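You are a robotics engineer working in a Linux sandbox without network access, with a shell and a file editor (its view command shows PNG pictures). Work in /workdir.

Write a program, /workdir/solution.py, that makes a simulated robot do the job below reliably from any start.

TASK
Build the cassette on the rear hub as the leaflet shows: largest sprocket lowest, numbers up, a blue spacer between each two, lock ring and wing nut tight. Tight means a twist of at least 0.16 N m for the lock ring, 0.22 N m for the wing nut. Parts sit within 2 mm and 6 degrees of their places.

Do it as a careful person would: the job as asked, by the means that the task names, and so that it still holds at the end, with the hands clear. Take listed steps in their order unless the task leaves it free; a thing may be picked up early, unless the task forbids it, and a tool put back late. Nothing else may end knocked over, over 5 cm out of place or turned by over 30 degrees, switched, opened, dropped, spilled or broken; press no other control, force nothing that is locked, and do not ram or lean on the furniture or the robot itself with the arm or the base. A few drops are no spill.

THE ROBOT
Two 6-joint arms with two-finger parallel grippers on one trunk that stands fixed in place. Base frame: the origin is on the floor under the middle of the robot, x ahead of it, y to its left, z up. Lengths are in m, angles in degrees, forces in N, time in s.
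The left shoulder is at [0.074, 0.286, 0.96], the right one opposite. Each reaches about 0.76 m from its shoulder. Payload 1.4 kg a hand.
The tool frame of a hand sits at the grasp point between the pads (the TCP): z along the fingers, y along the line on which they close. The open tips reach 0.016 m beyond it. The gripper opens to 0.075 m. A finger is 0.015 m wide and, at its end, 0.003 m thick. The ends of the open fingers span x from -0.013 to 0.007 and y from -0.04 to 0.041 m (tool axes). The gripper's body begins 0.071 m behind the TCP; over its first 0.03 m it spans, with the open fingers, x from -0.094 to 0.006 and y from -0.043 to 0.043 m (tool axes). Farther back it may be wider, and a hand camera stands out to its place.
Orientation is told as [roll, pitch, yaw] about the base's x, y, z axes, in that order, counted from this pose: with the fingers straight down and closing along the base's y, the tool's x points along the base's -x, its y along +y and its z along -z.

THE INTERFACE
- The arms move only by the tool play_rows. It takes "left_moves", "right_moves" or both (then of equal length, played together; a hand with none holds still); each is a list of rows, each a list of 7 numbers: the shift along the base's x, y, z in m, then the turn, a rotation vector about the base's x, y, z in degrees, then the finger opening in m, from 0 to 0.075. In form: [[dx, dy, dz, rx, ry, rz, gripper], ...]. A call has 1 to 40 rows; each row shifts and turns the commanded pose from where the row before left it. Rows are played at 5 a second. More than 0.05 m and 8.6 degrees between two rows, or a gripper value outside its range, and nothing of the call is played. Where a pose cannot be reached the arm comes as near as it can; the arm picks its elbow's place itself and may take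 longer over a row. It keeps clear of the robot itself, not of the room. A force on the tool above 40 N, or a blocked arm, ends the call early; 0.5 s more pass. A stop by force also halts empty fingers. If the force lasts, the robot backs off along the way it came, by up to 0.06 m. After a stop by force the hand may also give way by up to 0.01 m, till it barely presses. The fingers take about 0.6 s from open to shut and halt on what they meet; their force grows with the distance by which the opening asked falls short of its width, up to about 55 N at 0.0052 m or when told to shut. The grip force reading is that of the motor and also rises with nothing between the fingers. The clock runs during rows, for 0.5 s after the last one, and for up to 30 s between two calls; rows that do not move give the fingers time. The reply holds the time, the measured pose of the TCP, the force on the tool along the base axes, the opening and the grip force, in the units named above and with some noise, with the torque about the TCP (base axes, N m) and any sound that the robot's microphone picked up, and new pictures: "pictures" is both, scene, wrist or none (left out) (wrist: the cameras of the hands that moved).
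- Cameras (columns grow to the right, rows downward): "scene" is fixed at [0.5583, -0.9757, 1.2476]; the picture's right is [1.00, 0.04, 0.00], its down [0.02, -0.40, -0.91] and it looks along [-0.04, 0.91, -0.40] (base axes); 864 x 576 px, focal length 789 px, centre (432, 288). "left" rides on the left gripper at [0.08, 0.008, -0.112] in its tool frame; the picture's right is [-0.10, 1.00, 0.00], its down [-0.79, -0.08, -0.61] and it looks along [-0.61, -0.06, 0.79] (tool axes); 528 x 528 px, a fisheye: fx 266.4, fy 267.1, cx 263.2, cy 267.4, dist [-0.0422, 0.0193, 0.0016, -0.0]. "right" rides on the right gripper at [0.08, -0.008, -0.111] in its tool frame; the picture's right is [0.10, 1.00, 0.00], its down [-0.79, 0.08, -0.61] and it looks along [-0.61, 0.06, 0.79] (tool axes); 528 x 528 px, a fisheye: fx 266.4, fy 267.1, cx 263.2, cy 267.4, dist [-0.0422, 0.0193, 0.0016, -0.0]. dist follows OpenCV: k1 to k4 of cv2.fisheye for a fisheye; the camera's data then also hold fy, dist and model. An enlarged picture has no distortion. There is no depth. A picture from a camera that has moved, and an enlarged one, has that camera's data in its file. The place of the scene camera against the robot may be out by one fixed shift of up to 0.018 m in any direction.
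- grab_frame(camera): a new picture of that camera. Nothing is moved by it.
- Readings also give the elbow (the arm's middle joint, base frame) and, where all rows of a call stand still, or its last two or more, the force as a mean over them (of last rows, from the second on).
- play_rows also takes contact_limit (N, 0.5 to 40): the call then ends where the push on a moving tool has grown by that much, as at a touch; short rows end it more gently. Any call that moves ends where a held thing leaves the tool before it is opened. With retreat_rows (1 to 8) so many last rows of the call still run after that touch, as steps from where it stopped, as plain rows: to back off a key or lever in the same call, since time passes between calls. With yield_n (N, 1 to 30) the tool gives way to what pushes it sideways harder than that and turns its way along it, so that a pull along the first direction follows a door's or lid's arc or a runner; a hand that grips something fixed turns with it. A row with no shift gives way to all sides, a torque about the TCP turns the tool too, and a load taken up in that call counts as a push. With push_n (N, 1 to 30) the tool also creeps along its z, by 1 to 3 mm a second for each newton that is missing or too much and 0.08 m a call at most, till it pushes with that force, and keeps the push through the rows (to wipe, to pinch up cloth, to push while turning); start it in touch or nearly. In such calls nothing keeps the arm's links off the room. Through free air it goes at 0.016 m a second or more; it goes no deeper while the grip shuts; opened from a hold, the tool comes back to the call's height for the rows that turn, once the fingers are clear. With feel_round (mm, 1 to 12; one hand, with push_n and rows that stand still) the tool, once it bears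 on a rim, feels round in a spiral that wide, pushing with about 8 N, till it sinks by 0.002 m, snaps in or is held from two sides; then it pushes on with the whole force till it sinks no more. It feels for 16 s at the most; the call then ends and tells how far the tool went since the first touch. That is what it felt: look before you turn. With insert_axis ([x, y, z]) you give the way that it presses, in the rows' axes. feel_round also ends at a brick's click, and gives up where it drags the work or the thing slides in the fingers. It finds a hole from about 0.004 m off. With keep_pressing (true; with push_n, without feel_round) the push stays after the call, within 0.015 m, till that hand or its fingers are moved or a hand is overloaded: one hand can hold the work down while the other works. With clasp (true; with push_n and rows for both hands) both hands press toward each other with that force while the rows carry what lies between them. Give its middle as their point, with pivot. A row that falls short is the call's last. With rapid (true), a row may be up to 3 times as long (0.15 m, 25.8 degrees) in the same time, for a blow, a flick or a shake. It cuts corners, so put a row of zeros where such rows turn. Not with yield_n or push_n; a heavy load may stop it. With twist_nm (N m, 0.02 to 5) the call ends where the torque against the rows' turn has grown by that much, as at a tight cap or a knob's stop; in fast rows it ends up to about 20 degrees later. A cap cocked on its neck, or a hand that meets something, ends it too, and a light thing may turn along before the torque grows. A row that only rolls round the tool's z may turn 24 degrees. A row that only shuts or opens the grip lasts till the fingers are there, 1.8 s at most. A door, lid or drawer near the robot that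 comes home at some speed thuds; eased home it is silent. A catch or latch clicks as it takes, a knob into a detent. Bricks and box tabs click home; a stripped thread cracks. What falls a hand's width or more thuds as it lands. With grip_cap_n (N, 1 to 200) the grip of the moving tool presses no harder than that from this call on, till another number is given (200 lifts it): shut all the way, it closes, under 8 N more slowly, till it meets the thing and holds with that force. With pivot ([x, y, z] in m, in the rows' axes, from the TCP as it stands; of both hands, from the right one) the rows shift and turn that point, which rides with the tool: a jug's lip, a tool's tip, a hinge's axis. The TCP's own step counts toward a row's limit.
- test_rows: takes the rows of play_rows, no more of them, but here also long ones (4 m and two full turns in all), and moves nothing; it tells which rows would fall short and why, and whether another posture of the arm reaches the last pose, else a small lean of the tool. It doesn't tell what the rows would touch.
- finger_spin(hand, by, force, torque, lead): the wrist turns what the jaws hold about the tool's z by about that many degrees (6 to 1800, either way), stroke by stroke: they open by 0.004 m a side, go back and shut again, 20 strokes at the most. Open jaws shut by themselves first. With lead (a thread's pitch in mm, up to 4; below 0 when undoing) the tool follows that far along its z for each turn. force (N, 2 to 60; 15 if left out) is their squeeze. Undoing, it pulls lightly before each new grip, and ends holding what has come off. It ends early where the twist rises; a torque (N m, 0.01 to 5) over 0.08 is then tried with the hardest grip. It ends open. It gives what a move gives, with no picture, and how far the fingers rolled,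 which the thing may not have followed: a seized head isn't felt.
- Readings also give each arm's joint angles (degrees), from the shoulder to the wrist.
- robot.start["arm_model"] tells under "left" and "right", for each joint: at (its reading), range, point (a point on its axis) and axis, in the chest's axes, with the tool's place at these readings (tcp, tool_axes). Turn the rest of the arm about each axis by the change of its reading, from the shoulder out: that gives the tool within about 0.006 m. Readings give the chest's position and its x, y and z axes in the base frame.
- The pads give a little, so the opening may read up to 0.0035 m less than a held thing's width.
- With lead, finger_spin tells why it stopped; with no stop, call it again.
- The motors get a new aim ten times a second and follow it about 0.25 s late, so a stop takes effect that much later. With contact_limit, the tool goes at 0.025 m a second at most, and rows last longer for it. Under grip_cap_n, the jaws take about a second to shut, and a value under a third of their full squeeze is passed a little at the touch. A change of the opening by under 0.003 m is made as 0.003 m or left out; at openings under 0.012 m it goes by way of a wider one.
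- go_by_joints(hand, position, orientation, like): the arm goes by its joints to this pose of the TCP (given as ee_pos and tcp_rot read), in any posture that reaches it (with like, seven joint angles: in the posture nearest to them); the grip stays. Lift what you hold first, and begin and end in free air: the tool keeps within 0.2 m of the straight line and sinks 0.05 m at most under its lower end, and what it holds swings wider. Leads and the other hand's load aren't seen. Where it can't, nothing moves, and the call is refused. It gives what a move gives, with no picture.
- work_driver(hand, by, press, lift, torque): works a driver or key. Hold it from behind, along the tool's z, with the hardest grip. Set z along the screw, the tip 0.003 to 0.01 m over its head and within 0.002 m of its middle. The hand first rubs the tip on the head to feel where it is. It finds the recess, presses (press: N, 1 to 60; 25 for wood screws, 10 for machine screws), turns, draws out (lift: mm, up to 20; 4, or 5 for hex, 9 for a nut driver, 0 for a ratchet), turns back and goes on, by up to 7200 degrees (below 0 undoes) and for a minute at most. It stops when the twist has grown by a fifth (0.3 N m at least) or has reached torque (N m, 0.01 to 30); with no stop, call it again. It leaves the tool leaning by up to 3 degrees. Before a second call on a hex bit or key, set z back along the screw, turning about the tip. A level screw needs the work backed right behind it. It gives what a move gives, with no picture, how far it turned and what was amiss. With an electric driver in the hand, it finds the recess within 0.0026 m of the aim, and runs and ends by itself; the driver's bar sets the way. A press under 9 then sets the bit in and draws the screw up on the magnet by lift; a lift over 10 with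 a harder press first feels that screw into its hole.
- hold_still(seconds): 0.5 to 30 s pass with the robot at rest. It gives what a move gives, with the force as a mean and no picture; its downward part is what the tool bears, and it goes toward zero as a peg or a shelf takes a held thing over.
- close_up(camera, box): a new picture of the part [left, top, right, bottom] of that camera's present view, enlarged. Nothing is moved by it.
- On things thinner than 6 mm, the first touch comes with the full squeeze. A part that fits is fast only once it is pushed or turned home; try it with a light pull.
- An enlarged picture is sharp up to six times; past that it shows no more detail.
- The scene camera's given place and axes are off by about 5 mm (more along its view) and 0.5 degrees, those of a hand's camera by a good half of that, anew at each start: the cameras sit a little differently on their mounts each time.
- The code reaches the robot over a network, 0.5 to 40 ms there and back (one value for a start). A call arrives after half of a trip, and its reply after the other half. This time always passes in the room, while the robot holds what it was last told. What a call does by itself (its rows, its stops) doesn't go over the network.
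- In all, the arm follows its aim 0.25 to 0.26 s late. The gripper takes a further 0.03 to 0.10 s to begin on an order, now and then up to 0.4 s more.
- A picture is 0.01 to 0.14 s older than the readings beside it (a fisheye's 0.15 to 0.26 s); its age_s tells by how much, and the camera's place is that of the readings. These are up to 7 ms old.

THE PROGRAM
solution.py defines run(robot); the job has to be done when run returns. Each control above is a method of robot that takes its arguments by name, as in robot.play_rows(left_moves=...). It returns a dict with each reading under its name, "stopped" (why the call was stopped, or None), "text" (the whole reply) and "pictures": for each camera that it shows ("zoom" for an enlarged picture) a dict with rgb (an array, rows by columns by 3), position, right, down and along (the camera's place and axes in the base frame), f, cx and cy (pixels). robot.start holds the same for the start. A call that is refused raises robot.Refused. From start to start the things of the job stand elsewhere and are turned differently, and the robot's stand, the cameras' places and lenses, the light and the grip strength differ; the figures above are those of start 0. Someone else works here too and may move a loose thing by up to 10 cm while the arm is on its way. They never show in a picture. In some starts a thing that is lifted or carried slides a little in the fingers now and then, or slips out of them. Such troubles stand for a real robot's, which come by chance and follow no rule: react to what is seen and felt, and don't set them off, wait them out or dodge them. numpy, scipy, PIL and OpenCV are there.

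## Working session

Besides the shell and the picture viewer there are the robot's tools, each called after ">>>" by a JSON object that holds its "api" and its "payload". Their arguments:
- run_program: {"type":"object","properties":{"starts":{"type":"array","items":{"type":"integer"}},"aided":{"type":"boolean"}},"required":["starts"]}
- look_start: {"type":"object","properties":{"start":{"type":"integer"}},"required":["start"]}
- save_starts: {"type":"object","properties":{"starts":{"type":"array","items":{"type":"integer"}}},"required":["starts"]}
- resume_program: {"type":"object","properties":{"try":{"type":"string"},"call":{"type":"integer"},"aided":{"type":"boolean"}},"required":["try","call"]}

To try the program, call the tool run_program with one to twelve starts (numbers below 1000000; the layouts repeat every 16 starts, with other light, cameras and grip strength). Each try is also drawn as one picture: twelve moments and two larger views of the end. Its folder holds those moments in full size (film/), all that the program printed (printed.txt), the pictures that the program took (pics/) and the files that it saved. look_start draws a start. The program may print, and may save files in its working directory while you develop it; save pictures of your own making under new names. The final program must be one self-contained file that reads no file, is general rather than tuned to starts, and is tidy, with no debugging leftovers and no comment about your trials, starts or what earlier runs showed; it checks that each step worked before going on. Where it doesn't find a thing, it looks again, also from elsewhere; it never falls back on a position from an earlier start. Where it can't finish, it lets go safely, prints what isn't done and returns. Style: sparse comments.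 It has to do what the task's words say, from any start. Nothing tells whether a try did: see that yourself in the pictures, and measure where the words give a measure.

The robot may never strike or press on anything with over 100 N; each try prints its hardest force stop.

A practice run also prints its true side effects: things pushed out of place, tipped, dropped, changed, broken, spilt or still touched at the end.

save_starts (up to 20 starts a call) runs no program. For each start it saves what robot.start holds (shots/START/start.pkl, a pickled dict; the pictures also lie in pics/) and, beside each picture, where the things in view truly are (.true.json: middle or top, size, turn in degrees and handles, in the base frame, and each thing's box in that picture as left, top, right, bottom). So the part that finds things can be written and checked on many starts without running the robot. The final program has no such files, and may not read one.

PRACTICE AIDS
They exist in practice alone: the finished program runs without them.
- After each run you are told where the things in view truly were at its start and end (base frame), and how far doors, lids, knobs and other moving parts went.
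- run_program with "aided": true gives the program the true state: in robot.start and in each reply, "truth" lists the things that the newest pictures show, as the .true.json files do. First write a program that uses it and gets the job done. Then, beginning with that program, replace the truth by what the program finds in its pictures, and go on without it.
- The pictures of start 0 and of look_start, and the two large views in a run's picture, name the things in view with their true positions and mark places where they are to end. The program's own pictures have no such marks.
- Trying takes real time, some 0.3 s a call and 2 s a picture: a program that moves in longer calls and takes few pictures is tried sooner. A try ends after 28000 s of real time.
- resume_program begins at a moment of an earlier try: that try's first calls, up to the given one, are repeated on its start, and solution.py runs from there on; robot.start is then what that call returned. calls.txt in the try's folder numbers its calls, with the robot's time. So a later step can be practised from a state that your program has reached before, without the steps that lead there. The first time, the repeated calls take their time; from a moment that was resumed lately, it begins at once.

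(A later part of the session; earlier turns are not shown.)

```bash
cd /workdir && cat src/f_bench.py src/g_hold.py src/h_job.py
```

```text
# ---------------------------------------------------------------- the bench and what is on it

TABLE, STANDS = 0.74, 0.021
CELL, GOOD = 0.25, 0.5
CELLS = [np.array([x, y, TABLE + STANDS]) for y in (0.42, 0.17, -0.08, -0.33) for x in (0.31, 0.56)]


class Bench:
    def __init__(self, robot):
        self.arms = {name: Arm(robot, name) for name in HANDS}
        self.parts, self.built = all_parts(), []
        self.hub = self.post = self.hub_by_readings = None

    @property
    def table(self):
        return TABLE if self.hub is None else self.hub.p[2] - HUB_HEIGHT

    def on_stand(self, part):
        """Whether it lies level and raised, as the parts are laid out."""
        return part.pose.tilt < 6 and norm(part.pose.p[:2] - self.hub.p[:2]) > 0.05

    def stack(self):
        """The hub with what is on it."""
        bodies = [Placed(body, self.hub.inv @ part.pose) for part in self.built[-4:] for body in part.shape.bodies]
        lowest = [Placed(part.shape.bodies[0], self.hub.inv @ part.pose) for part in self.built[:-4][:1]]
        return Shape([*AXLE, *FREEHUB, *bodies, *([] if lowest else FLANGE)], BARREL + lowest)

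    def room(self, arm, without=None, alone=False):
        balls = np.zeros((0, 4)) if alone else balls_of(self.arms[OTHER[arm.name]])
        if self.hub is None:
            return Room(TABLE + HUB_HEIGHT + AXLE_TOP + 0.01, [], balls)
        x, y, z = self.hub.p
        posts = [(x, y, r * MM, z + low * MM, z + high * MM) for r, low, high in
                 ((5, 0, 28), (17.5, -38, 0), (30, -135, -38), (82, -150, -133))]
        for part in self.parts:
            if part.pose is not None and part is not without:
                points = part.pose @ part.hull
                middle = points.mean(0)
                reach = np.hypot(*(points - middle)[:, :2].T).max()
                posts.append((*middle[:2], reach, points[:, 2].min(), points[:, 2].max()))
        return Room(self.table, posts, balls)

    def go(self, arm, goal):
        """Moves through free air; the other arm makes way if it has to."""
        arm.rest_aim()
        way = self.room(arm).route(arm, goal)
        if way is None:
            self.park(self.arms[OTHER[arm.name]])
            way = self.room(arm).route(arm, goal)
        if way is None:
            raise Failed(f"the {arm.name} arm has no clear way")
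        arm.follow(way)

    def park(self, arm):
        bearing = 35 * SIDE[arm.name]
        goal = Pose(arm.base + 0.28 * heading(bearing) + 0.08 * Z, attitude(bearing, 15))
        arm.rest_aim()
        way = self.room(arm).route(arm, goal) or self.room(arm).route(arm, goal, 0.005)
        if way is None:
            raise Failed(f"the {arm.name} arm cannot make way")
        arm.follow(way)

    def look_down_on(self, point, again=0):
        arm = min(self.arms.values(), key=lambda arm: norm(point - arm.base))
        room = self.room(arm, alone=True)
        for pose in lookouts(arm, point, [0.38], range(70 - 10 * again, 30, -5), [(0, 25, -25)[again % 3]], [12]):
            spare, gap = room.fits(arm, pose, OPEN)
            if spare > 6 and gap > 0.025:
                self.go(arm, pose)
                return arm
        return None

    def taken(self, part, pose):
        return any(norm((other.pose @ other.middle - pose @ part.middle)[:2]) < other.radius + part.radius / 2 + 5 * MM
                   for other in self.parts if other.pose is not None)

    def scan(self, cell, wanted, again):
        """Looks over a cell for the wanted parts; gives the places where the hub may stand."""
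        arm = self.look_down_on(cell, again)
        if arm is None:
            return []
        if arm.mount_score < 0.55:
            arm.calibrate()
        kinds, spots, feet, seen = [part.name for part in self.parts], [], [], []
        for dx, dy in itertools.product((-CELL / 4, CELL / 4), repeat=2):
            point = np.array([cell[0] + dx, cell[1] + dy, self.table])
            view = overhead(arm.close_up(point + 0.02 * Z + 0.125 * RING, 0), point + 0.015 * Z, 0.15)
            feet += green_feet(view, point + 0.015 * Z)
            for part in {part.name: part for part in wanted}.values():
                for stand in [part.stand] + [3 * MM] * (again > 0 and part.stand > 10 * MM):
                    spots += [(*spot, part) for spot in part.spots(view, point + stand * Z, kinds.count(part.name))]
        missed, read, pose = [], arm.read, arm.pose
        for _, guesses, kind in sorted(spots, key=lambda spot: -spot[0]):
            part, at = next((p for p in wanted if p.name == kind.name and p.pose is None), None), guesses[0] @ kind.middle
            if part is None or self.taken(part, guesses[0]) or any(k is kind and norm(p - at) < 0.015 for k, p in missed):
                continue
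            view = arm.close_up(at, part.shape.radius + 0.018)
            fit = part.find([view], guesses, 0.018, 3, [arm.blind()])
            if fit.score > GOOD and part.has_colour(view, fit.pose):
                part.pose = fit.pose
                seen.append((part, arm.pose.inv @ fit.pose))
            else:
                missed.append((kind, at))
        for part, held in seen:
            if part.height < 5 * MM and part.pose.tilt < 6:
                arm.learn_tilt(arm.pose @ held, 0.04 / part.radius)
        for part, held in seen:
            part.pose = arm.pose @ held
        return [(misfit, arm.corrected(read) @ pose.inv @ foot) for misfit, foot in feet]

    def survey(self, near=None):
        """Finds the hub and each part whose place is not known, going over the bench up to three times."""
        for again in range(3):
            feet = []
            for cell in CELLS if near is None else sorted(CELLS, key=lambda cell: norm(cell - near)):
                wanted = [part for part in self.parts if part.pose is None]
                if wanted or self.hub is None and not any(misfit < 0.012 for misfit, _ in feet):
                    feet += self.scan(cell, wanted, again)
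            for _, guess in sorted(feet, key=lambda foot: foot[0])[:4]:
                if self.hub is None:
                    self.find_hub(guess)
            lost = [part.name for part in self.parts if part.pose is None] + ["hub"] * (self.hub is None)
            if not lost:
                return
        raise Failed("cannot find the " + ", ".join(lost))

    def choose_post(self, point):
        """A pose from which the left camera sees all of a hub whose top is at this point."""
        eye = self.arms["left"]
        room = self.room(eye, alone=True)
        for pose in lookouts(eye, point - 0.04 * Z, (0.3, 0.34, 0.38), (45, 40, 35), (-20, 0, 25), [12]):
            spare, gap = room.fits(eye, pose, OPEN)
            if spare > 6 and gap > 0.015:
                return pose
        return None

    def hub_views(self, hub):
        eye = self.arms["left"]
        return [eye.close_up(hub @ np.array([[0, 0, AXLE_TOP], [0, 0, -0.045]]), 0.03),
                eye.close_up(hub @ (0.08 * RING + FOOT.high * Z), 0.01)]

    def find_hub(self, guess):
        eye, post = self.arms["left"], self.choose_post(guess.p)
        if post is None:
            return
        self.go(eye, post)
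        views, blind = self.hub_views(guess), [eye.blind()]
        turns = [guess.turned(Z * (quarter + turn)) for quarter in (0, 90) for turn in range(-9, 10, 3)]
        foot = locate(views[1:], Shape([FOOT], BARREL), turns, 0.03, (1, 1, 3), blind, tries=5).pose
        fits = [locate(views, HUB, [foot @ flat(0 * Z, a)], 0.012, (3, 3, 2), blind) for a in (0, 180)]
        fit = max(fits, key=lambda fit: fit.score + 2 * agreement(views[0], RIBS, fit.pose, blind))
        if fit.score > 0.4:
            self.post, self.hub_by_readings = eye.aim, eye.read @ eye.pose.inv @ fit.pose
            self.hub = eye.learn_tilt(fit.pose, 0.3)


# ---------------------------------------------------------------- ways to hold a part

TIP_WIDTH, PAD = 11.8 * MM, np.array([0.5, 0, 11.5]) * MM


class Hold:
    """tool: the tool's pose in the part's frame. width: of what lies between the pads.

    under: how far the fingers reach below the part.
    """

    def __init__(self, tool, width, force=25, clear=7 * MM, under=None):
        self.tool, self.width, self.force, self.opening = tool, width, force, min(OPEN, width + 2 * clear)
        self.under = under or -(tool @ CORNER)[2]


def leaning(turn, lean, at, depth):
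    """A tool pose with a level closing line, whose pads pass through a point and reach so deep under it."""
    slope = max(sin(lean) / cos(lean), 1e-3)
    back = depth * slope
    front = min(depth / slope, TIP_WIDTH / cos(lean) - back)
    R = attitude(turn, lean)
    return Pose(at - heading(turn) * (front - back) / 2 - depth * Z - R @ CORNER, R)


def is_wide(part):
    return part.radius > OPEN / 2


def cross_hold(part, turn, lean, dip=0.0):
    """Across the part, from above; dip is how far the fingertips may reach below it."""
    width, R = 2 * part.radius, attitude(turn, lean)
    if part.name == "sleeve":
        return Hold(Pose(19 * MM * Z - R @ PAD, R), width)
    if part.name == "wing nut":
        height, width = (17 * MM, 2 * part.shape.radius) if turn % 180 else (9 * MM, width)
        return Hold(Pose(height * Z - R @ PAD, R), width)
    if part.name == "lock ring":
        return Hold(leaning(turn, lean, 6 * MM * Z, 3.5 * MM), width - 1.5 * MM)
    return Hold(leaning(turn, lean, MM * Z, MM + dip), width * (cos(10) if isinstance(part, Sprocket) else 1))


def bore_hold(part, side, lean, dip):
    """With the right-hand finger in the bore and the other one at the rim."""
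    inner, outer = (16.3 * MM, part.radius * cos(10)) if isinstance(part, Sprocket) else (17.6 * MM, part.radius)
    return Hold(leaning(side - 90, lean, heading(side) * (inner + outer) / 2 + MM * Z, MM + dip), outer - inner, 25, 5 * MM)


def face_hold(part, turn):
    """By the two faces, from the side."""
    depth = min(0.022, part.radius - 0.025)
    at = Z * part.height / 2 - heading(turn) * (part.radius - depth + CORNER[2])
    return Hold(Pose(at, attitude(turn, 90, 90)), part.height, 200, 5.5 * MM, 12 * MM)


def holds_from_above(part, lean, dip):
    if is_wide(part):
        return [bore_hold(part, side, lean, dip) for side in range(0, 360, 40)]
    if isinstance(part, Sprocket):
        return [cross_hold(part, turn, lean, dip) for turn in range(10, 360, 20)]
    return [cross_hold(part, turn, lean, dip) for turn in range(0, 360, 90 if part.name == "wing nut" else 10)]


def strain(arm, pose):
    q, spare = inverse(arm.base, pose)
    return max(0, 18 - spare) * 2 + 0.15 * abs(q[4]) + 0.04 * abs(q[5]) if spare > 5 else np.inf


def easiest(arm, room, choices):
    """Of (poses, opening, label), the clear one that strains the arm least: (strain, label)."""
    rated = [(max(strain(arm, pose) for pose in choice[0]), choice) for choice in choices]
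    for cost, (poses, opening, label) in sorted(rated, key=lambda r: r[0]):
        if cost < np.inf and all(room.fits(arm, pose, opening)[1] > 2 * MM for pose in poses):
            return cost, label
    return np.inf, None


# ---------------------------------------------------------------- fetching a part

ABOVE = 0.045


class Carrier(Bench):
    """The arms disagree by millimetres, so each keeps its own pose of the hub: its site."""

    def __init__(self, robot):
        super().__init__(robot)
        self.arm = self.part = self.hold = self.held = self.yaw = self.source = None
        self.sites = {}

    @property
    def site(self):
        return self.sites.get(self.arm.name, self.hub)

    def dip(self):
        """How far the fingertips may reach below the part where it lies."""
        part = self.part
        if part.height > 5 * MM or not self.on_stand(part):
            return 0.0
        if is_wide(part):
            return 4.5 * MM
        return 2 * MM if part.name == "spacer" else 2.5 * MM if part.seat > -2 * MM else 3 * MM

    def plan(self):
        part, dip, best = self.part, self.dip(), (np.inf,)
        least = 28 if is_wide(part) else 16
        for lean, arm in itertools.product(range(least, 77, 4), self.arms.values()):
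            if lean < best[0]:
                room = self.room(arm, part, alone=True)
                room.table = (part.pose @ part.hull)[:, 2].min() - dip - 3 * MM
                tools = [(pose @ hold.tool, (pose, hold)) for pose in part.either_way_up(part.pose)
                         for hold in holds_from_above(part, lean, dip)]
                cost, way = easiest(arm, room, [([t, t.shifted(ABOVE * Z)], w[1].opening, w) for t, w in tools])
                if way:
                    more, yaw = self.plan_turn(arm, way[1])
                    best = min(best, (lean + max(cost, more), arm, *way, yaw), key=lambda b: b[0])
        if best[0] == np.inf:
            raise Failed(f"no arm can bring the {part.name} to the hub")
        _, self.arm, part.pose, self.hold, self.yaw = best

    def plan_turn(self, arm, hold):
        heights = (ABOVE, self.part.mouth + 6 * MM)
        turns = np.arange(0, 360, SPLINE if isinstance(self.part, Sprocket) else 10)
        choices = [([self.hub @ flat(z * Z, yaw) @ hold.tool for z in heights], hold.opening, yaw) for yaw in turns]
        return easiest(arm, Room(self.table, [], []), choices)

    def find_again(self):
        """Finds the part from above the place where it was seen."""
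        arm, part = self.arm, self.part
        view = arm.close_up(part.pose @ part.hull, 0.035)
        for radius in (0.016, 0.035):
            fit = part.find([view], part.turned(part.pose, 15), radius, 3, [arm.blind()])
            if fit.score > GOOD and part.has_colour(view, fit.pose):
                twins = [p for p in self.parts if p.name == part.name and p.pose is not None and p not in self.built]
                min(twins, key=lambda p: norm(p.pose.p - fit.pose.p)).pose = part.pose
                part.pose = part.nearest(fit.pose, part.pose)
                return
        part.pose = None
        raise Failed(f"the {part.name} is not where it was")

    def look_closely(self, pose, radius, tilt):
        arm, part = self.arm, self.part
        view = arm.close_up(pose @ part.hull, radius + 3 * MM)
        return locate([view], part.shape, [pose], radius, (tilt, tilt, 2 if part.period else 0.01), [arm.blind()])

    def pick(self):
        arm, part, hold = self.arm, self.part, self.hold
        raised = self.on_stand(part)
        arm.grip(hold.opening)
        self.go(arm, (part.pose @ hold.tool).shifted(ABOVE * Z))
        self.find_again()
        if raised and part.height < 5 * MM:
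            part.pose = arm.learn_tilt(part.pose, 0.04 / part.radius)
        arm.glide((part.pose @ hold.tool).shifted(0.012 * Z))
        fit = self.look_closely(part.pose, 5 * MM, 2)
        log('close', '%.2f' % fit.score, brief(part.pose.inv @ fit.pose))
        if fit.score < GOOD:
            raise Failed(f"the {part.name} has moved")
        part.pose, self.source = fit.pose, fit.pose @ hold.tool
        arm.settle(self.source, along=1.0 * MM, tries=8)
        self.held = arm.pose.inv @ part.pose
        arm.grip(0, hold.force)
        if abs(arm.width + 1.5 * MM - hold.width) > 5 * MM:
            raise Failed(f"the fingers missed the {part.name}")
        part.pose, arm.load = None, self.held @ part.hull
        arm.glide(arm.target.shifted(ABOVE * Z))
        self.see_held(arm.close_up(arm.pose @ arm.load, 8 * MM), [])

    def see_held(self, view, others):
        """Finds how the part sits in the fingers."""
        arm, part = self.arm, self.part
        guess, slack, others = arm.pose @ self.held, (4, 4, 2 if part.period else 0.01), [arm.blind(), *others]
        fit = locate([view], part.shape, [guess], 4 * MM, slack, others)
        if fit.score < 0.6:
            swung = [guess.turned(a * arm.pose.R[:, 1], arm.pose @ PAD) for a in range(-15, 16, 3)]
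            fit = max(fit, locate([view], part.shape, swung, 6 * MM, slack, others, tries=8), key=lambda fit: fit.score)
        log('  held', '%.2f' % fit.score, brief(guess.inv @ fit.pose), 'w %.1f' % (arm.width * 1000), 'corner', (fit.pose.inv @ arm.pose @ CORNER) * 1000)
        if fit.score < 0.4:
            raise Failed(f"the {part.name} is not in the fingers")
        self.held = arm.pose.inv @ fit.pose

    def tool_for(self, pose):
        """The tool's pose that brings the held part to a pose in the hub's frame."""
        return self.site @ pose @ self.held.inv

    def see_site(self, view, radius, pose):
        """Finds the hub with the working hand's camera, past the part at this pose."""
        arm, slack = self.arm, 2 if radius > 8 * MM else 0.5
        fit = locate([view], self.stack(), [self.site], radius, [slack] * 3, [arm.blind(), (self.part.shape, pose)], tries=5)
        log('  site', '%.2f' % fit.score, brief(self.site.inv @ fit.pose))
        if fit.score < 0.35:
            raise Failed("the hub is not where it was")
        self.sites[arm.name] = fit.pose

    def sight(self, radius=5 * MM):
        """The held part's pose in the hub's frame."""
        arm = self.arm
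        arm.rest()
        view = arm.close_up(np.vstack([arm.pose @ arm.load, self.site @ HEAD]), radius)
        self.see_held(view, [(self.stack(), self.site)])
        self.see_site(view, radius, arm.pose @ self.held)
        log('    at', brief(self.site.inv @ arm.pose @ self.held), arm.force)
        return self.site.inv @ arm.pose @ self.held

    def at(self, height):
        return flat(height * Z, self.yaw)

    def bring(self):
        self.go(self.arm, self.tool_for(self.at(ABOVE)))
        self.sight(0.012 if self.arm.name in self.sites else 0.03)
```

```bash
cd /workdir && cat src/i_fit.py src/j_wide.py exp/e20.py devhead.py src/e_room.py
```

```text
# ---------------------------------------------------------------- putting a part on the hub

def ramp(first, *legs):
    """Rows of numbers that run from one set to the next; a leg ends with its count of rows."""
    rows = [first]
    for *values, count in legs:
        rows += list(np.linspace(rows[-1], values, count + 1)[1:])
    return rows[1:]


class Fitter(Carrier):
    def floor(self, radius):
        """The height of the topmost fitted part that reaches beyond a radius."""
        return max((p.seat + p.height for p in self.built if p.radius > radius), default=-1.0)

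    def pushing(self, pose, force):
        """Where to send the tool so that the part, held back at a pose, pushes with a force; both in the hub's frame."""
        return bent(self.arm.base, self.tool_for(pose), self.site.R @ force, self.site @ pose.p)

    def hook(self, out, back, tilt):
        """Dips one side of the bore past the mouth, draws it out against the wall there and levels it."""
        def tool(back, height, share, pull, press):
            pose = self.at(self.part.mouth + height * MM).shifted(-back * MM * out)
            return self.pushing(pose.turned(share * tilt * np.cross(out, Z)), pull * out - press * Z)

        self.arm.settle(tool(back, 6, 1, 0, 0), 1.2 * MM, 3 * MM, 3)
        self.arm.trace([tool(*row) for row in ramp(
            (back, 5, 1, 0, 0), (back, 0, 1, 0, 0, 2), (back, 0, 1, 0, 2, 3), (0, 0, 1, 0, 2, 3), (0, 0, 1, 2, 2, 3),
            (0, -1, 0.4, 2, 2, 4), (0, -2, 0, 1.5, 2, 3), (0, -4, 0, 0, 1, 4))])

    def slide_on(self, sight, out):
        """Gets the held part's bore over the mouth and lowers it as far as there is room for the fingers."""
        arm, part, hold = self.arm, self.part, self.hold
        lowest = max(part.seat, self.floor(part.radius + MM) + hold.under)
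        for attempt in range(6):
            arm.glide(self.tool_for(self.at(part.mouth + 0.011)))
            sight()
            self.hook(out, 3.5 + attempt % 2, 3.5 if part.seat > part.mouth - 2 * MM else 7)
            found = sight()
            if found.p[2] < max(part.mouth - 2.5 * MM, lowest + 1.5 * MM) and found.tilt < 5:
                break
            log('  MISS', attempt)
        else:
            raise Failed(f"the {part.name} does not go on")
        arm.glide(self.tool_for(self.at(lowest + MM)), 0.3)
        arm.settle(arm.target, 3 * MM, 2 * MM, 3)

    def set_on(self):
        """Lowers a threaded part level onto its thread."""
        arm, part = self.arm, self.part
        for attempt in range(6):
            arm.glide(self.tool_for(self.at(part.mouth + 8 * MM)))
            for _ in range(4):
                if norm(self.sight().p[:2]) < 0.8 * MM:
                    break
                arm.settle(self.tool_for(self.at(part.mouth + 5 * MM)), 0.7 * MM, 2 * MM, 3)
            arm.trace([self.pushing(self.at(part.mouth + height * MM), -press * Z)
                       for height, press in ramp((4, 0), (0, 0, 3), (0, 2.5, 4), (0, 1, 2))])
            found = self.sight()
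            if found.p[2] < part.mouth + 1.3 * MM and norm(found.p[:2]) < 1.5 * MM:
                return
            log('  MISS', attempt)
        raise Failed(f"the {part.name} does not go on")

    def let_go(self):
        arm = self.arm
        arm.grip(self.hold.opening)
        arm.load = np.zeros((0, 3))
        arm.glide(arm.target.shifted(Z * (self.tool_for(self.at(ABOVE + 0.01)).p[2] - arm.target.p[2])), 0.4)

    def watch(self):
        eye = self.arms["left"]
        if eye.opening < 0.06:
            eye.grip(OPEN)
        if norm(eye.aim.p - self.post.p) > MM:
            self.go(eye, eye.corrected(self.post))

    def observe(self, guesses, radius, slack):
        """The part's pose in the hub's frame, as the left camera sees it from its post, or None."""
        eye, arm, part, stack = self.arms["left"], self.arms["right"], self.part, self.stack()
        arm.rest()
        eye.rest()
        hub = eye.pose @ eye.read.inv @ self.hub_by_readings
        view = eye.close_up(hub @ np.vstack([HEAD, guesses[0] @ part.hull]), 0.01)
        hands = [eye.blind(), (hand_shape(arm.width), hub @ self.sites.get("right", self.hub).inv @ arm.pose)]
        fit = locate([view], part.shape, [hub @ g for g in guesses], radius, slack, [*hands, (stack, hub)], tries=5)
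        under = locate([view], stack, [hub], 4 * MM, (0.01, 0.01, 0.3), [*hands, (part.shape, fit.pose)], rise=0.002 * MM)
        log('  eye', '%.2f %.2f' % (fit.score, under.score), brief(under.pose.inv @ fit.pose), 'hub', (hub.inv @ under.pose).p * 1000, arm.force)
        return under.pose.inv @ fit.pose if fit.score > GOOD and part.has_colour(view, fit.pose) else None

    def on_axis(self, pose):
        """The pose slid toward the hub's axis along the left camera's line of sight, as far as that may be out."""
        eye = self.arms["left"]
        ray = unit(pose.p - self.hub_by_readings.inv @ (eye.read @ eye.mount).p)
        return pose.shifted(ray * np.clip(-(pose.p[:2] @ ray[:2]) / (ray[:2] @ ray[:2]), -3 * MM, 3 * MM))


# ---------------------------------------------------------------- plates wider than the jaws

class Plater(Fitter):
    """A finger in its bore keeps a plate off the freehub, so it is hung there and taken again by its faces."""

    def hanging(self, turn, more=0.0):
        """The plate as it hangs on the axle or leans on the stack, low side toward a turn in the hub's frame."""
        drop = -3 * MM - self.floor(0.03)
        tilt = np.degrees(np.arcsin(min(drop / self.part.radius, sin(47.5)))) + more
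        return flat(6 * MM * heading(turn) - 0.11 * MM * tilt * Z, self.yaw).turned(tilt * heading(turn + 90))

    def plan_side(self):
        """The way that the right hand is to point, in the hub's frame."""
        arm, part = self.arms["right"], self.part
        ahead = azimuth(self.hub.p - arm.base) - self.hub.yaw
        choices = [([self.hub @ pose @ face_hold(part, turn - self.yaw).tool for pose in (self.hanging(turn), self.at(0))],
                    0.03, turn) for turn in ahead + np.arange(-20, 51, 5)]
        turn = easiest(arm, Room(self.table, [], []), choices)[1]
        if turn is None:
            raise Failed("the right hand cannot lie level at the hub")
        return turn

    def hang(self):
        arm = self.arm
        goal = self.at(self.hold.under + 3 * MM).shifted(5.5 * MM * heading(self.plan_side()))
        arm.glide(self.tool_for(goal.shifted(8 * MM * Z)))
        self.sight()
        arm.settle(self.tool_for(goal), 1.2 * MM)
        self.let_go()

    def follow_plate(self):
        """The pose, in the hub's frame, of the plate that the right hand holds by its faces."""
        self.arm.rest()
        guess = self.site.inv @ self.arm.pose @ self.held
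        found = self.observe([guess], 6 * MM, (3, 3, 3)) or self.observe(
            [guess.turned(tilt * axis) for axis in RING for tilt in (0, 3, 6)], 0.012, (4, 4, 5))
        if found is None:
            raise Failed(f"the {self.part.name} is not in the fingers")
        self.held = self.arm.pose.inv @ self.site @ found
        return found

    def take_by_faces(self, pose):
        arm = self.arm = self.arms["right"]
        part, room = self.part, Room(self.table, [], [])
        holds = [face_hold(part, turn) for turn in range(0, 360, 5)]
        hold = self.hold = easiest(arm, room, [([self.site @ pose @ h.tool], 0.03, h) for h in holds
                                               if (pose @ h.tool).R[2, 2] < -0.6 * sin(pose.tilt)])[1]
        if hold is None:
            raise Failed(f"the {part.name} hangs out of reach")
        self.yaw = self.plan_turn(arm, hold)[1]

        def back(distance):
            return self.site @ pose @ hold.tool @ Pose(-distance * Z)

        part.pose = self.hub @ pose
        arm.grip(0.024)
        self.go(arm, back(0.075))
        for radius, distance in ((0.015 if "right" in self.sites else 0.03, 0.035), (6 * MM, 0)):
            self.see_site(arm.close_up(self.site @ HEAD, radius + 0.01), radius, self.site @ pose)
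            arm.settle(back(distance), 2.5 * MM, 3 * MM)
        arm.grip(0, hold.force)
        log('  w %.1f' % (arm.width * 1000))
        part.pose, self.held = None, arm.pose.inv @ self.site @ pose
        arm.load = self.held @ part.hull

    def level(self):
        """Lifts the plate off the freehub's top, levels it and turns it to the splines."""
        pose = self.follow_plate()
        clear = flat(3 * MM * unit(pose.R[:, 2] * [1, 1, 0]) + 0.012 * Z, pose.yaw)
        for start, end in ((pose, clear), (clear, self.at(0.011))):
            self.arm.follow([self.tool_for(between(start, end, t)) for t in np.linspace(0, 1, 8)], 0.6)
            self.arm.settle(self.arm.target, 3 * MM, 3 * MM)

    def draw_out(self):
        arm = self.arm
        arm.grip(self.hold.opening)
        arm.load = np.zeros((0, 3))
        arm.glide(arm.target @ Pose(-0.075 * Z), 0.3)

    def lay_on(self, pose):
        self.take_by_faces(pose)
        self.level()
        self.slide_on(self.follow_plate, -unit((self.at(0) @ self.hold.tool).R[:, 2] * [1, 1, 0]))
        self.follow_plate()
        self.draw_out()
def run(robot):
    robot=dev_start(robot); b=restore(Plater) if CK else Plater(robot)
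    try:
        if b.hub is None: b.survey()
        if b.post is None: b.find_hub(b.hub)
        for p in b.parts[len(b.built):16]:
            checkpoint(b,'p%d'%len(b.built))
            b.part=p; b.plan(); arm=b.arm; log('=====',p.name,arm.name,'lean %.0f'%np.degrees(np.arccos(-b.hold.tool.R[2,2])),'yaw',b.yaw)
            b.pick(); b.bring()
            if is_wide(p):
                b.hang(); b.watch()
                b.lay_on(b.observe([b.hanging(b.plan_side()+d,m) for d in range(-42,43,6) for m in (-3,0,3)],7*MM,(3,3,5)))
            else:
                b.slide_on(b.sight,unit(b.site.R.T@(b.site.p-arm.base)*[1,1,0])); b.let_go(); b.watch()
            r=b.on_axis(b.observe([b.at(p.seat)],5*MM,(3,3,3))); log('SEAT',p.name,brief(r.shifted(-p.seat*Z)))
            p.pose=b.hub@flat(p.seat*Z,r.yaw); b.built.append(p)
        checkpoint(b,'p%d'%len(b.built))
    except Exception: log(traceback.format_exc())


# ---- dev helpers
import pickle, io, sys, base64, zlib, time, traceback
np.set_printoptions(precision=2, suppress=True, linewidth=200)
_log = open('log.txt', 'w'); _pics = {}; _keepalive = []
class Counting:
    def __init__(self, robot): self.__dict__.update(r=robot, n=0, k=0, clock=0, start=robot.start, Refused=robot.Refused, last=None)
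    def __getattr__(self, name):
        f = getattr(self.r, name)
        def call(**k):
            self.n += 1; r = f(**k); self.clock = r.get('clock', self.clock); self.last = r
            for p in (r.get('pictures') or {}).values(): self.k += 1; _pics[id(p['rgb'])] = (self.k, p['rgb'])
            for old in list(_pics)[:-30]: del _pics[old]
            if r.get('stopped'): log('   STOPPED', name, r['stopped'])
            if 'ound' in r.get('text', '') and 'sound' in r.get('text', '').lower(): log('   SOUND', [l for l in r['text'].split('\n') if 'sound' in l.lower()])
            return r
        return call
ROBOT = None
def log(*a): print('[p%d %.1fs]' % (ROBOT.k, ROBOT.clock) if ROBOT else '', *a, file=_log, flush=True)
def brief(p): return '%s yaw %.1f tilt %s' % (p.p * 1000, p.yaw, rotvec(swing(Z, p.R[:, 2]))[:2])
class Pk(pickle.Pickler):
    def persistent_id(self, o):
        if isinstance(o, type) and globals().get(o.__name__) is o: return ('cls', o.__name__)
        if isinstance(o, Counting): return ('robot', 0)
        if isinstance(o, np.ndarray) and o.ndim == 3 and o.dtype == np.uint8: return ('pic', _pics.get(id(o), (0,))[0])
_recf = open('rec.pkl', 'wb'); _rec = Pk(_recf)
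def record(tag, **k):
    d = dict(tag=tag, n=ROBOT.n, **k); _rec.dump(d); _recf.flush()
_locate = locate
def locate(views, shape, guess, *a, **k):
    f = _locate(views, shape, guess, *a, **k)
    fr = sys._getframe(1); record('locate', where=fr.f_code.co_name + '<' + fr.f_back.f_code.co_name, views=[slim(v) for v in views], shape=shape, guess=guess, a=a, k=k, pose=f.pose, score=f.score)
    return f
def slim(v):
    d = dict(v.__dict__); d['rgb'] = _pics.get(id(v.rgb), (0,))[0]; d.pop('smooth'); return d
def dev_start(robot):
    global ROBOT
    ROBOT = Counting(robot); return ROBOT
def true_pose(robot, name):
    t = [t for t in robot.start['truth'] if name in t['name']][0]
    return flat([*t['centre'][:2], t['foot_top_z'][0]], t['yaw'])
def state(b):
    for p in b.parts: log('   ', p.name, brief(p.pose) if p.pose is not None else None)
    log('    hub', brief(b.hub) if b.hub is not None else None, [a.offset[3:] for a in b.arms.values()])
def dump_state(b, name='state.pkl'):
    d = dict(parts=[None if p.pose is None else (p.pose.p, p.pose.R) for p in b.parts], hub=None if b.hub is None else (b.hub.p, b.hub.R), built=len(b.built),
             arms={n: dict(base=a.base, offset=a.offset, tilt_info=a.tilt_info, tilt_sum=a.tilt_sum, mount=(a.mount.p, a.mount.R), given=(a.given_mount.p, a.given_mount.R), mount_score=a.mount_score,
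                           lens={k: v for k, v in a.lens.items() if k != 'rgb'}, read=(a.read.p, a.read.R), aim=(a.aim.p, a.aim.R), opening=a.opening, width=a.width) for n, a in b.arms.items()}, n=ROBOT.n)
    pickle.dump(d, open(name, 'wb'))
DEV_EYE = False
class Ck(pickle.Pickler):
    def persistent_id(self, o):
        if isinstance(o, type) and globals().get(o.__name__) is o: return ('cls', o.__name__)
        if isinstance(o, Counting): return ('robot', 0)
        if isinstance(o, Part): return ('part', self.parts.index(o))
        if isinstance(o, np.ndarray) and o.ndim == 3 and o.dtype == np.uint8: return ('zeros', o.shape)
def checkpoint(b, tag):
    f = io.BytesIO(); p = Ck(f); p.parts = b.parts
    p.dump((b.__dict__, [(q.pose, q.seat) for q in b.parts], ROBOT.n))
    open('ck_%d_%s.pkl' % (ROBOT.n, tag.replace(' ', '')), 'wb').write(f.getvalue()); log('CK', ROBOT.n, tag)
def restore(cls, data=None):
    best = None
    for k, c in enumerate([data] if data else [base64.b64decode(c) for c in CK]):
        parts = all_parts()
        class U(pickle.Unpickler):
            def persistent_load(self, k): return {'cls': lambda: globals()[k[1]], 'robot': lambda: ROBOT, 'part': lambda: parts[k[1]], 'zeros': lambda: np.zeros(k[1], np.uint8)}[k[0]]()
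        d, ps, n = U(io.BytesIO(c)).load()
        e = sum(norm(a.read.p - ROBOT.start[h + '_ee_pos']) for h, a in d['arms'].items())
        if best is None or e < best[0]: best = e, d, ps, n, parts
    e, d, ps, n, parts = best
    b = cls(RealStart(d)); b.__dict__.update(d)
    for q, (pose, seat) in zip(parts, ps): q.pose = pose
    ROBOT.n = n; ROBOT.k = int('zoom' in (ROBOT.start.get('pictures') or {})); ROBOT.clock = ROBOT.start.get('clock', 0)
    return b
class RealStart:
    def __init__(self, d):
        self.start = dict(ROBOT.start, pictures={h: a.lens for h, a in d['arms'].items()})
        self.start.setdefault('chest position', np.zeros(3)); self.start.setdefault('chest axes', np.eye(3))
        for h in HANDS:
            for k, v in (('_tcp_rot', [0, 0, 0]), ('_ee_pos', [.3, 0, 1]), ('_width', .07), ('_wrist_force', [0] * 3), ('_wrist_torque', [0] * 3)): self.start.setdefault(h + k, v)
CK = []


# ---------------------------------------------------------------- keeping clear

PLATFORM_FRONT, PLATFORM_TOP = 0.165, 0.89


def arm_balls(base, q, opening, load=np.zeros((0, 3))):
    """Rows of x, y, z and radius that stand for the hand, its load and the arm's links."""
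    pose, (_, elbow, bend, wrist) = forward(base, q)
    points = pose @ np.vstack([hand_points(opening), load])
    drum = wrist + 0.06 * np.cross(unit(wrist - bend), heading(q[0] + 90))
    links = np.vstack([np.linspace(elbow, bend, 7), wrist, drum])
    return np.vstack([np.c_[points, np.zeros(len(points))], np.c_[links, np.full(len(links), 0.042)]])


def balls_of(arm):
    return arm_balls(arm.base, arm.joints(arm.pose), arm.width, arm.load)


class Room:
    """What an arm must not meet: the table, the robot's platform, upright posts and balls."""

    def __init__(self, table, posts, balls):
        self.table, self.posts, self.balls = table, np.reshape(posts, (-1, 5)), balls

    def gap(self, balls):
        p, r = balls[:, :3], balls[:, 3]
        gap = np.minimum(p[:, 2] - self.table, np.maximum(p[:, 0] - PLATFORM_FRONT, p[:, 2] - PLATFORM_TOP))
        if len(self.posts):
            radius, low, high = self.posts[:, 2:].T
            out = cdist(p[:, :2], self.posts[:, :2]) - radius
            gap = np.minimum(gap, np.maximum(out, np.maximum(low - p[:, 2:], p[:, 2:] - high)).min(1))
        if len(self.balls):
            gap = np.minimum(gap, (cdist(p, self.balls[:, :3]) - self.balls[:, 3]).min(1) - 0.015)
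        return (gap - r).min()

    def fits(self, arm, pose, opening):
        """Degrees that the joints have to spare at a pose, and the gap left there."""
        q, spare = inverse(arm.base, pose)
        return spare, self.gap(arm_balls(arm.base, q, opening, arm.load)) if spare > 0 else -1.0

    def route(self, arm, goal, margin=0.025):
        """A clear way to the goal by the joints, bowed up and back as far as need be, or None."""
        a, b = arm.joints(arm.target), arm.joints(goal)
        ends = [self.gap(arm_balls(arm.base, q, arm.width, arm.load)) for q in (a, b)]
        if ends[1] < 0:
            return None
        for lift, fold in ((0, 0), (8, 0), (8, 8), (16, 0), (16, 16), (28, 10), (28, 28), (45, 20), (45, 45)):
            t = np.linspace(0, 1, 3 + int(abs(b - a).max() + 2 * lift) // 4)[1:, None]
            bow = (1 - abs(2 * t - 1) ** 3) * [0, -lift - fold / 2, fold, lift - fold / 2, 0, 0]
            way = np.clip(a + t * (b - a) + bow, np.minimum(LOW + 3, b), np.maximum(HIGH - 3, b))
            poses = [forward(arm.base, q)[0] for q in way]
            needs = (min(margin, ends[0] + 0.15 * norm(pose.p - arm.target.p) - 0.003,
                         ends[1] + 0.15 * norm(pose.p - goal.p) - 0.003) for pose in poses)
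            if all(self.gap(arm_balls(arm.base, q, arm.width, arm.load)) > need for q, need in zip(way, needs)):
                return poses
        return None


def lookouts(arm, point, distances, elevations, turns, dips, rolls=(0,)):
    """Poses from which the camera sees a point; dip is how far off the fingers' direction."""
    bearing = azimuth(point - arm.base)
    for distance, elevation, turn, dip, roll in itertools.product(distances, elevations, turns, dips, rolls):
        ray = heading(bearing + turn) * cos(elevation) - Z * sin(elevation)
        R = rot(ray * roll) @ attitude(bearing + turn, 90 - elevation - dip)
        yield Pose(point - distance * ray - R @ arm.mount.p, R)
```

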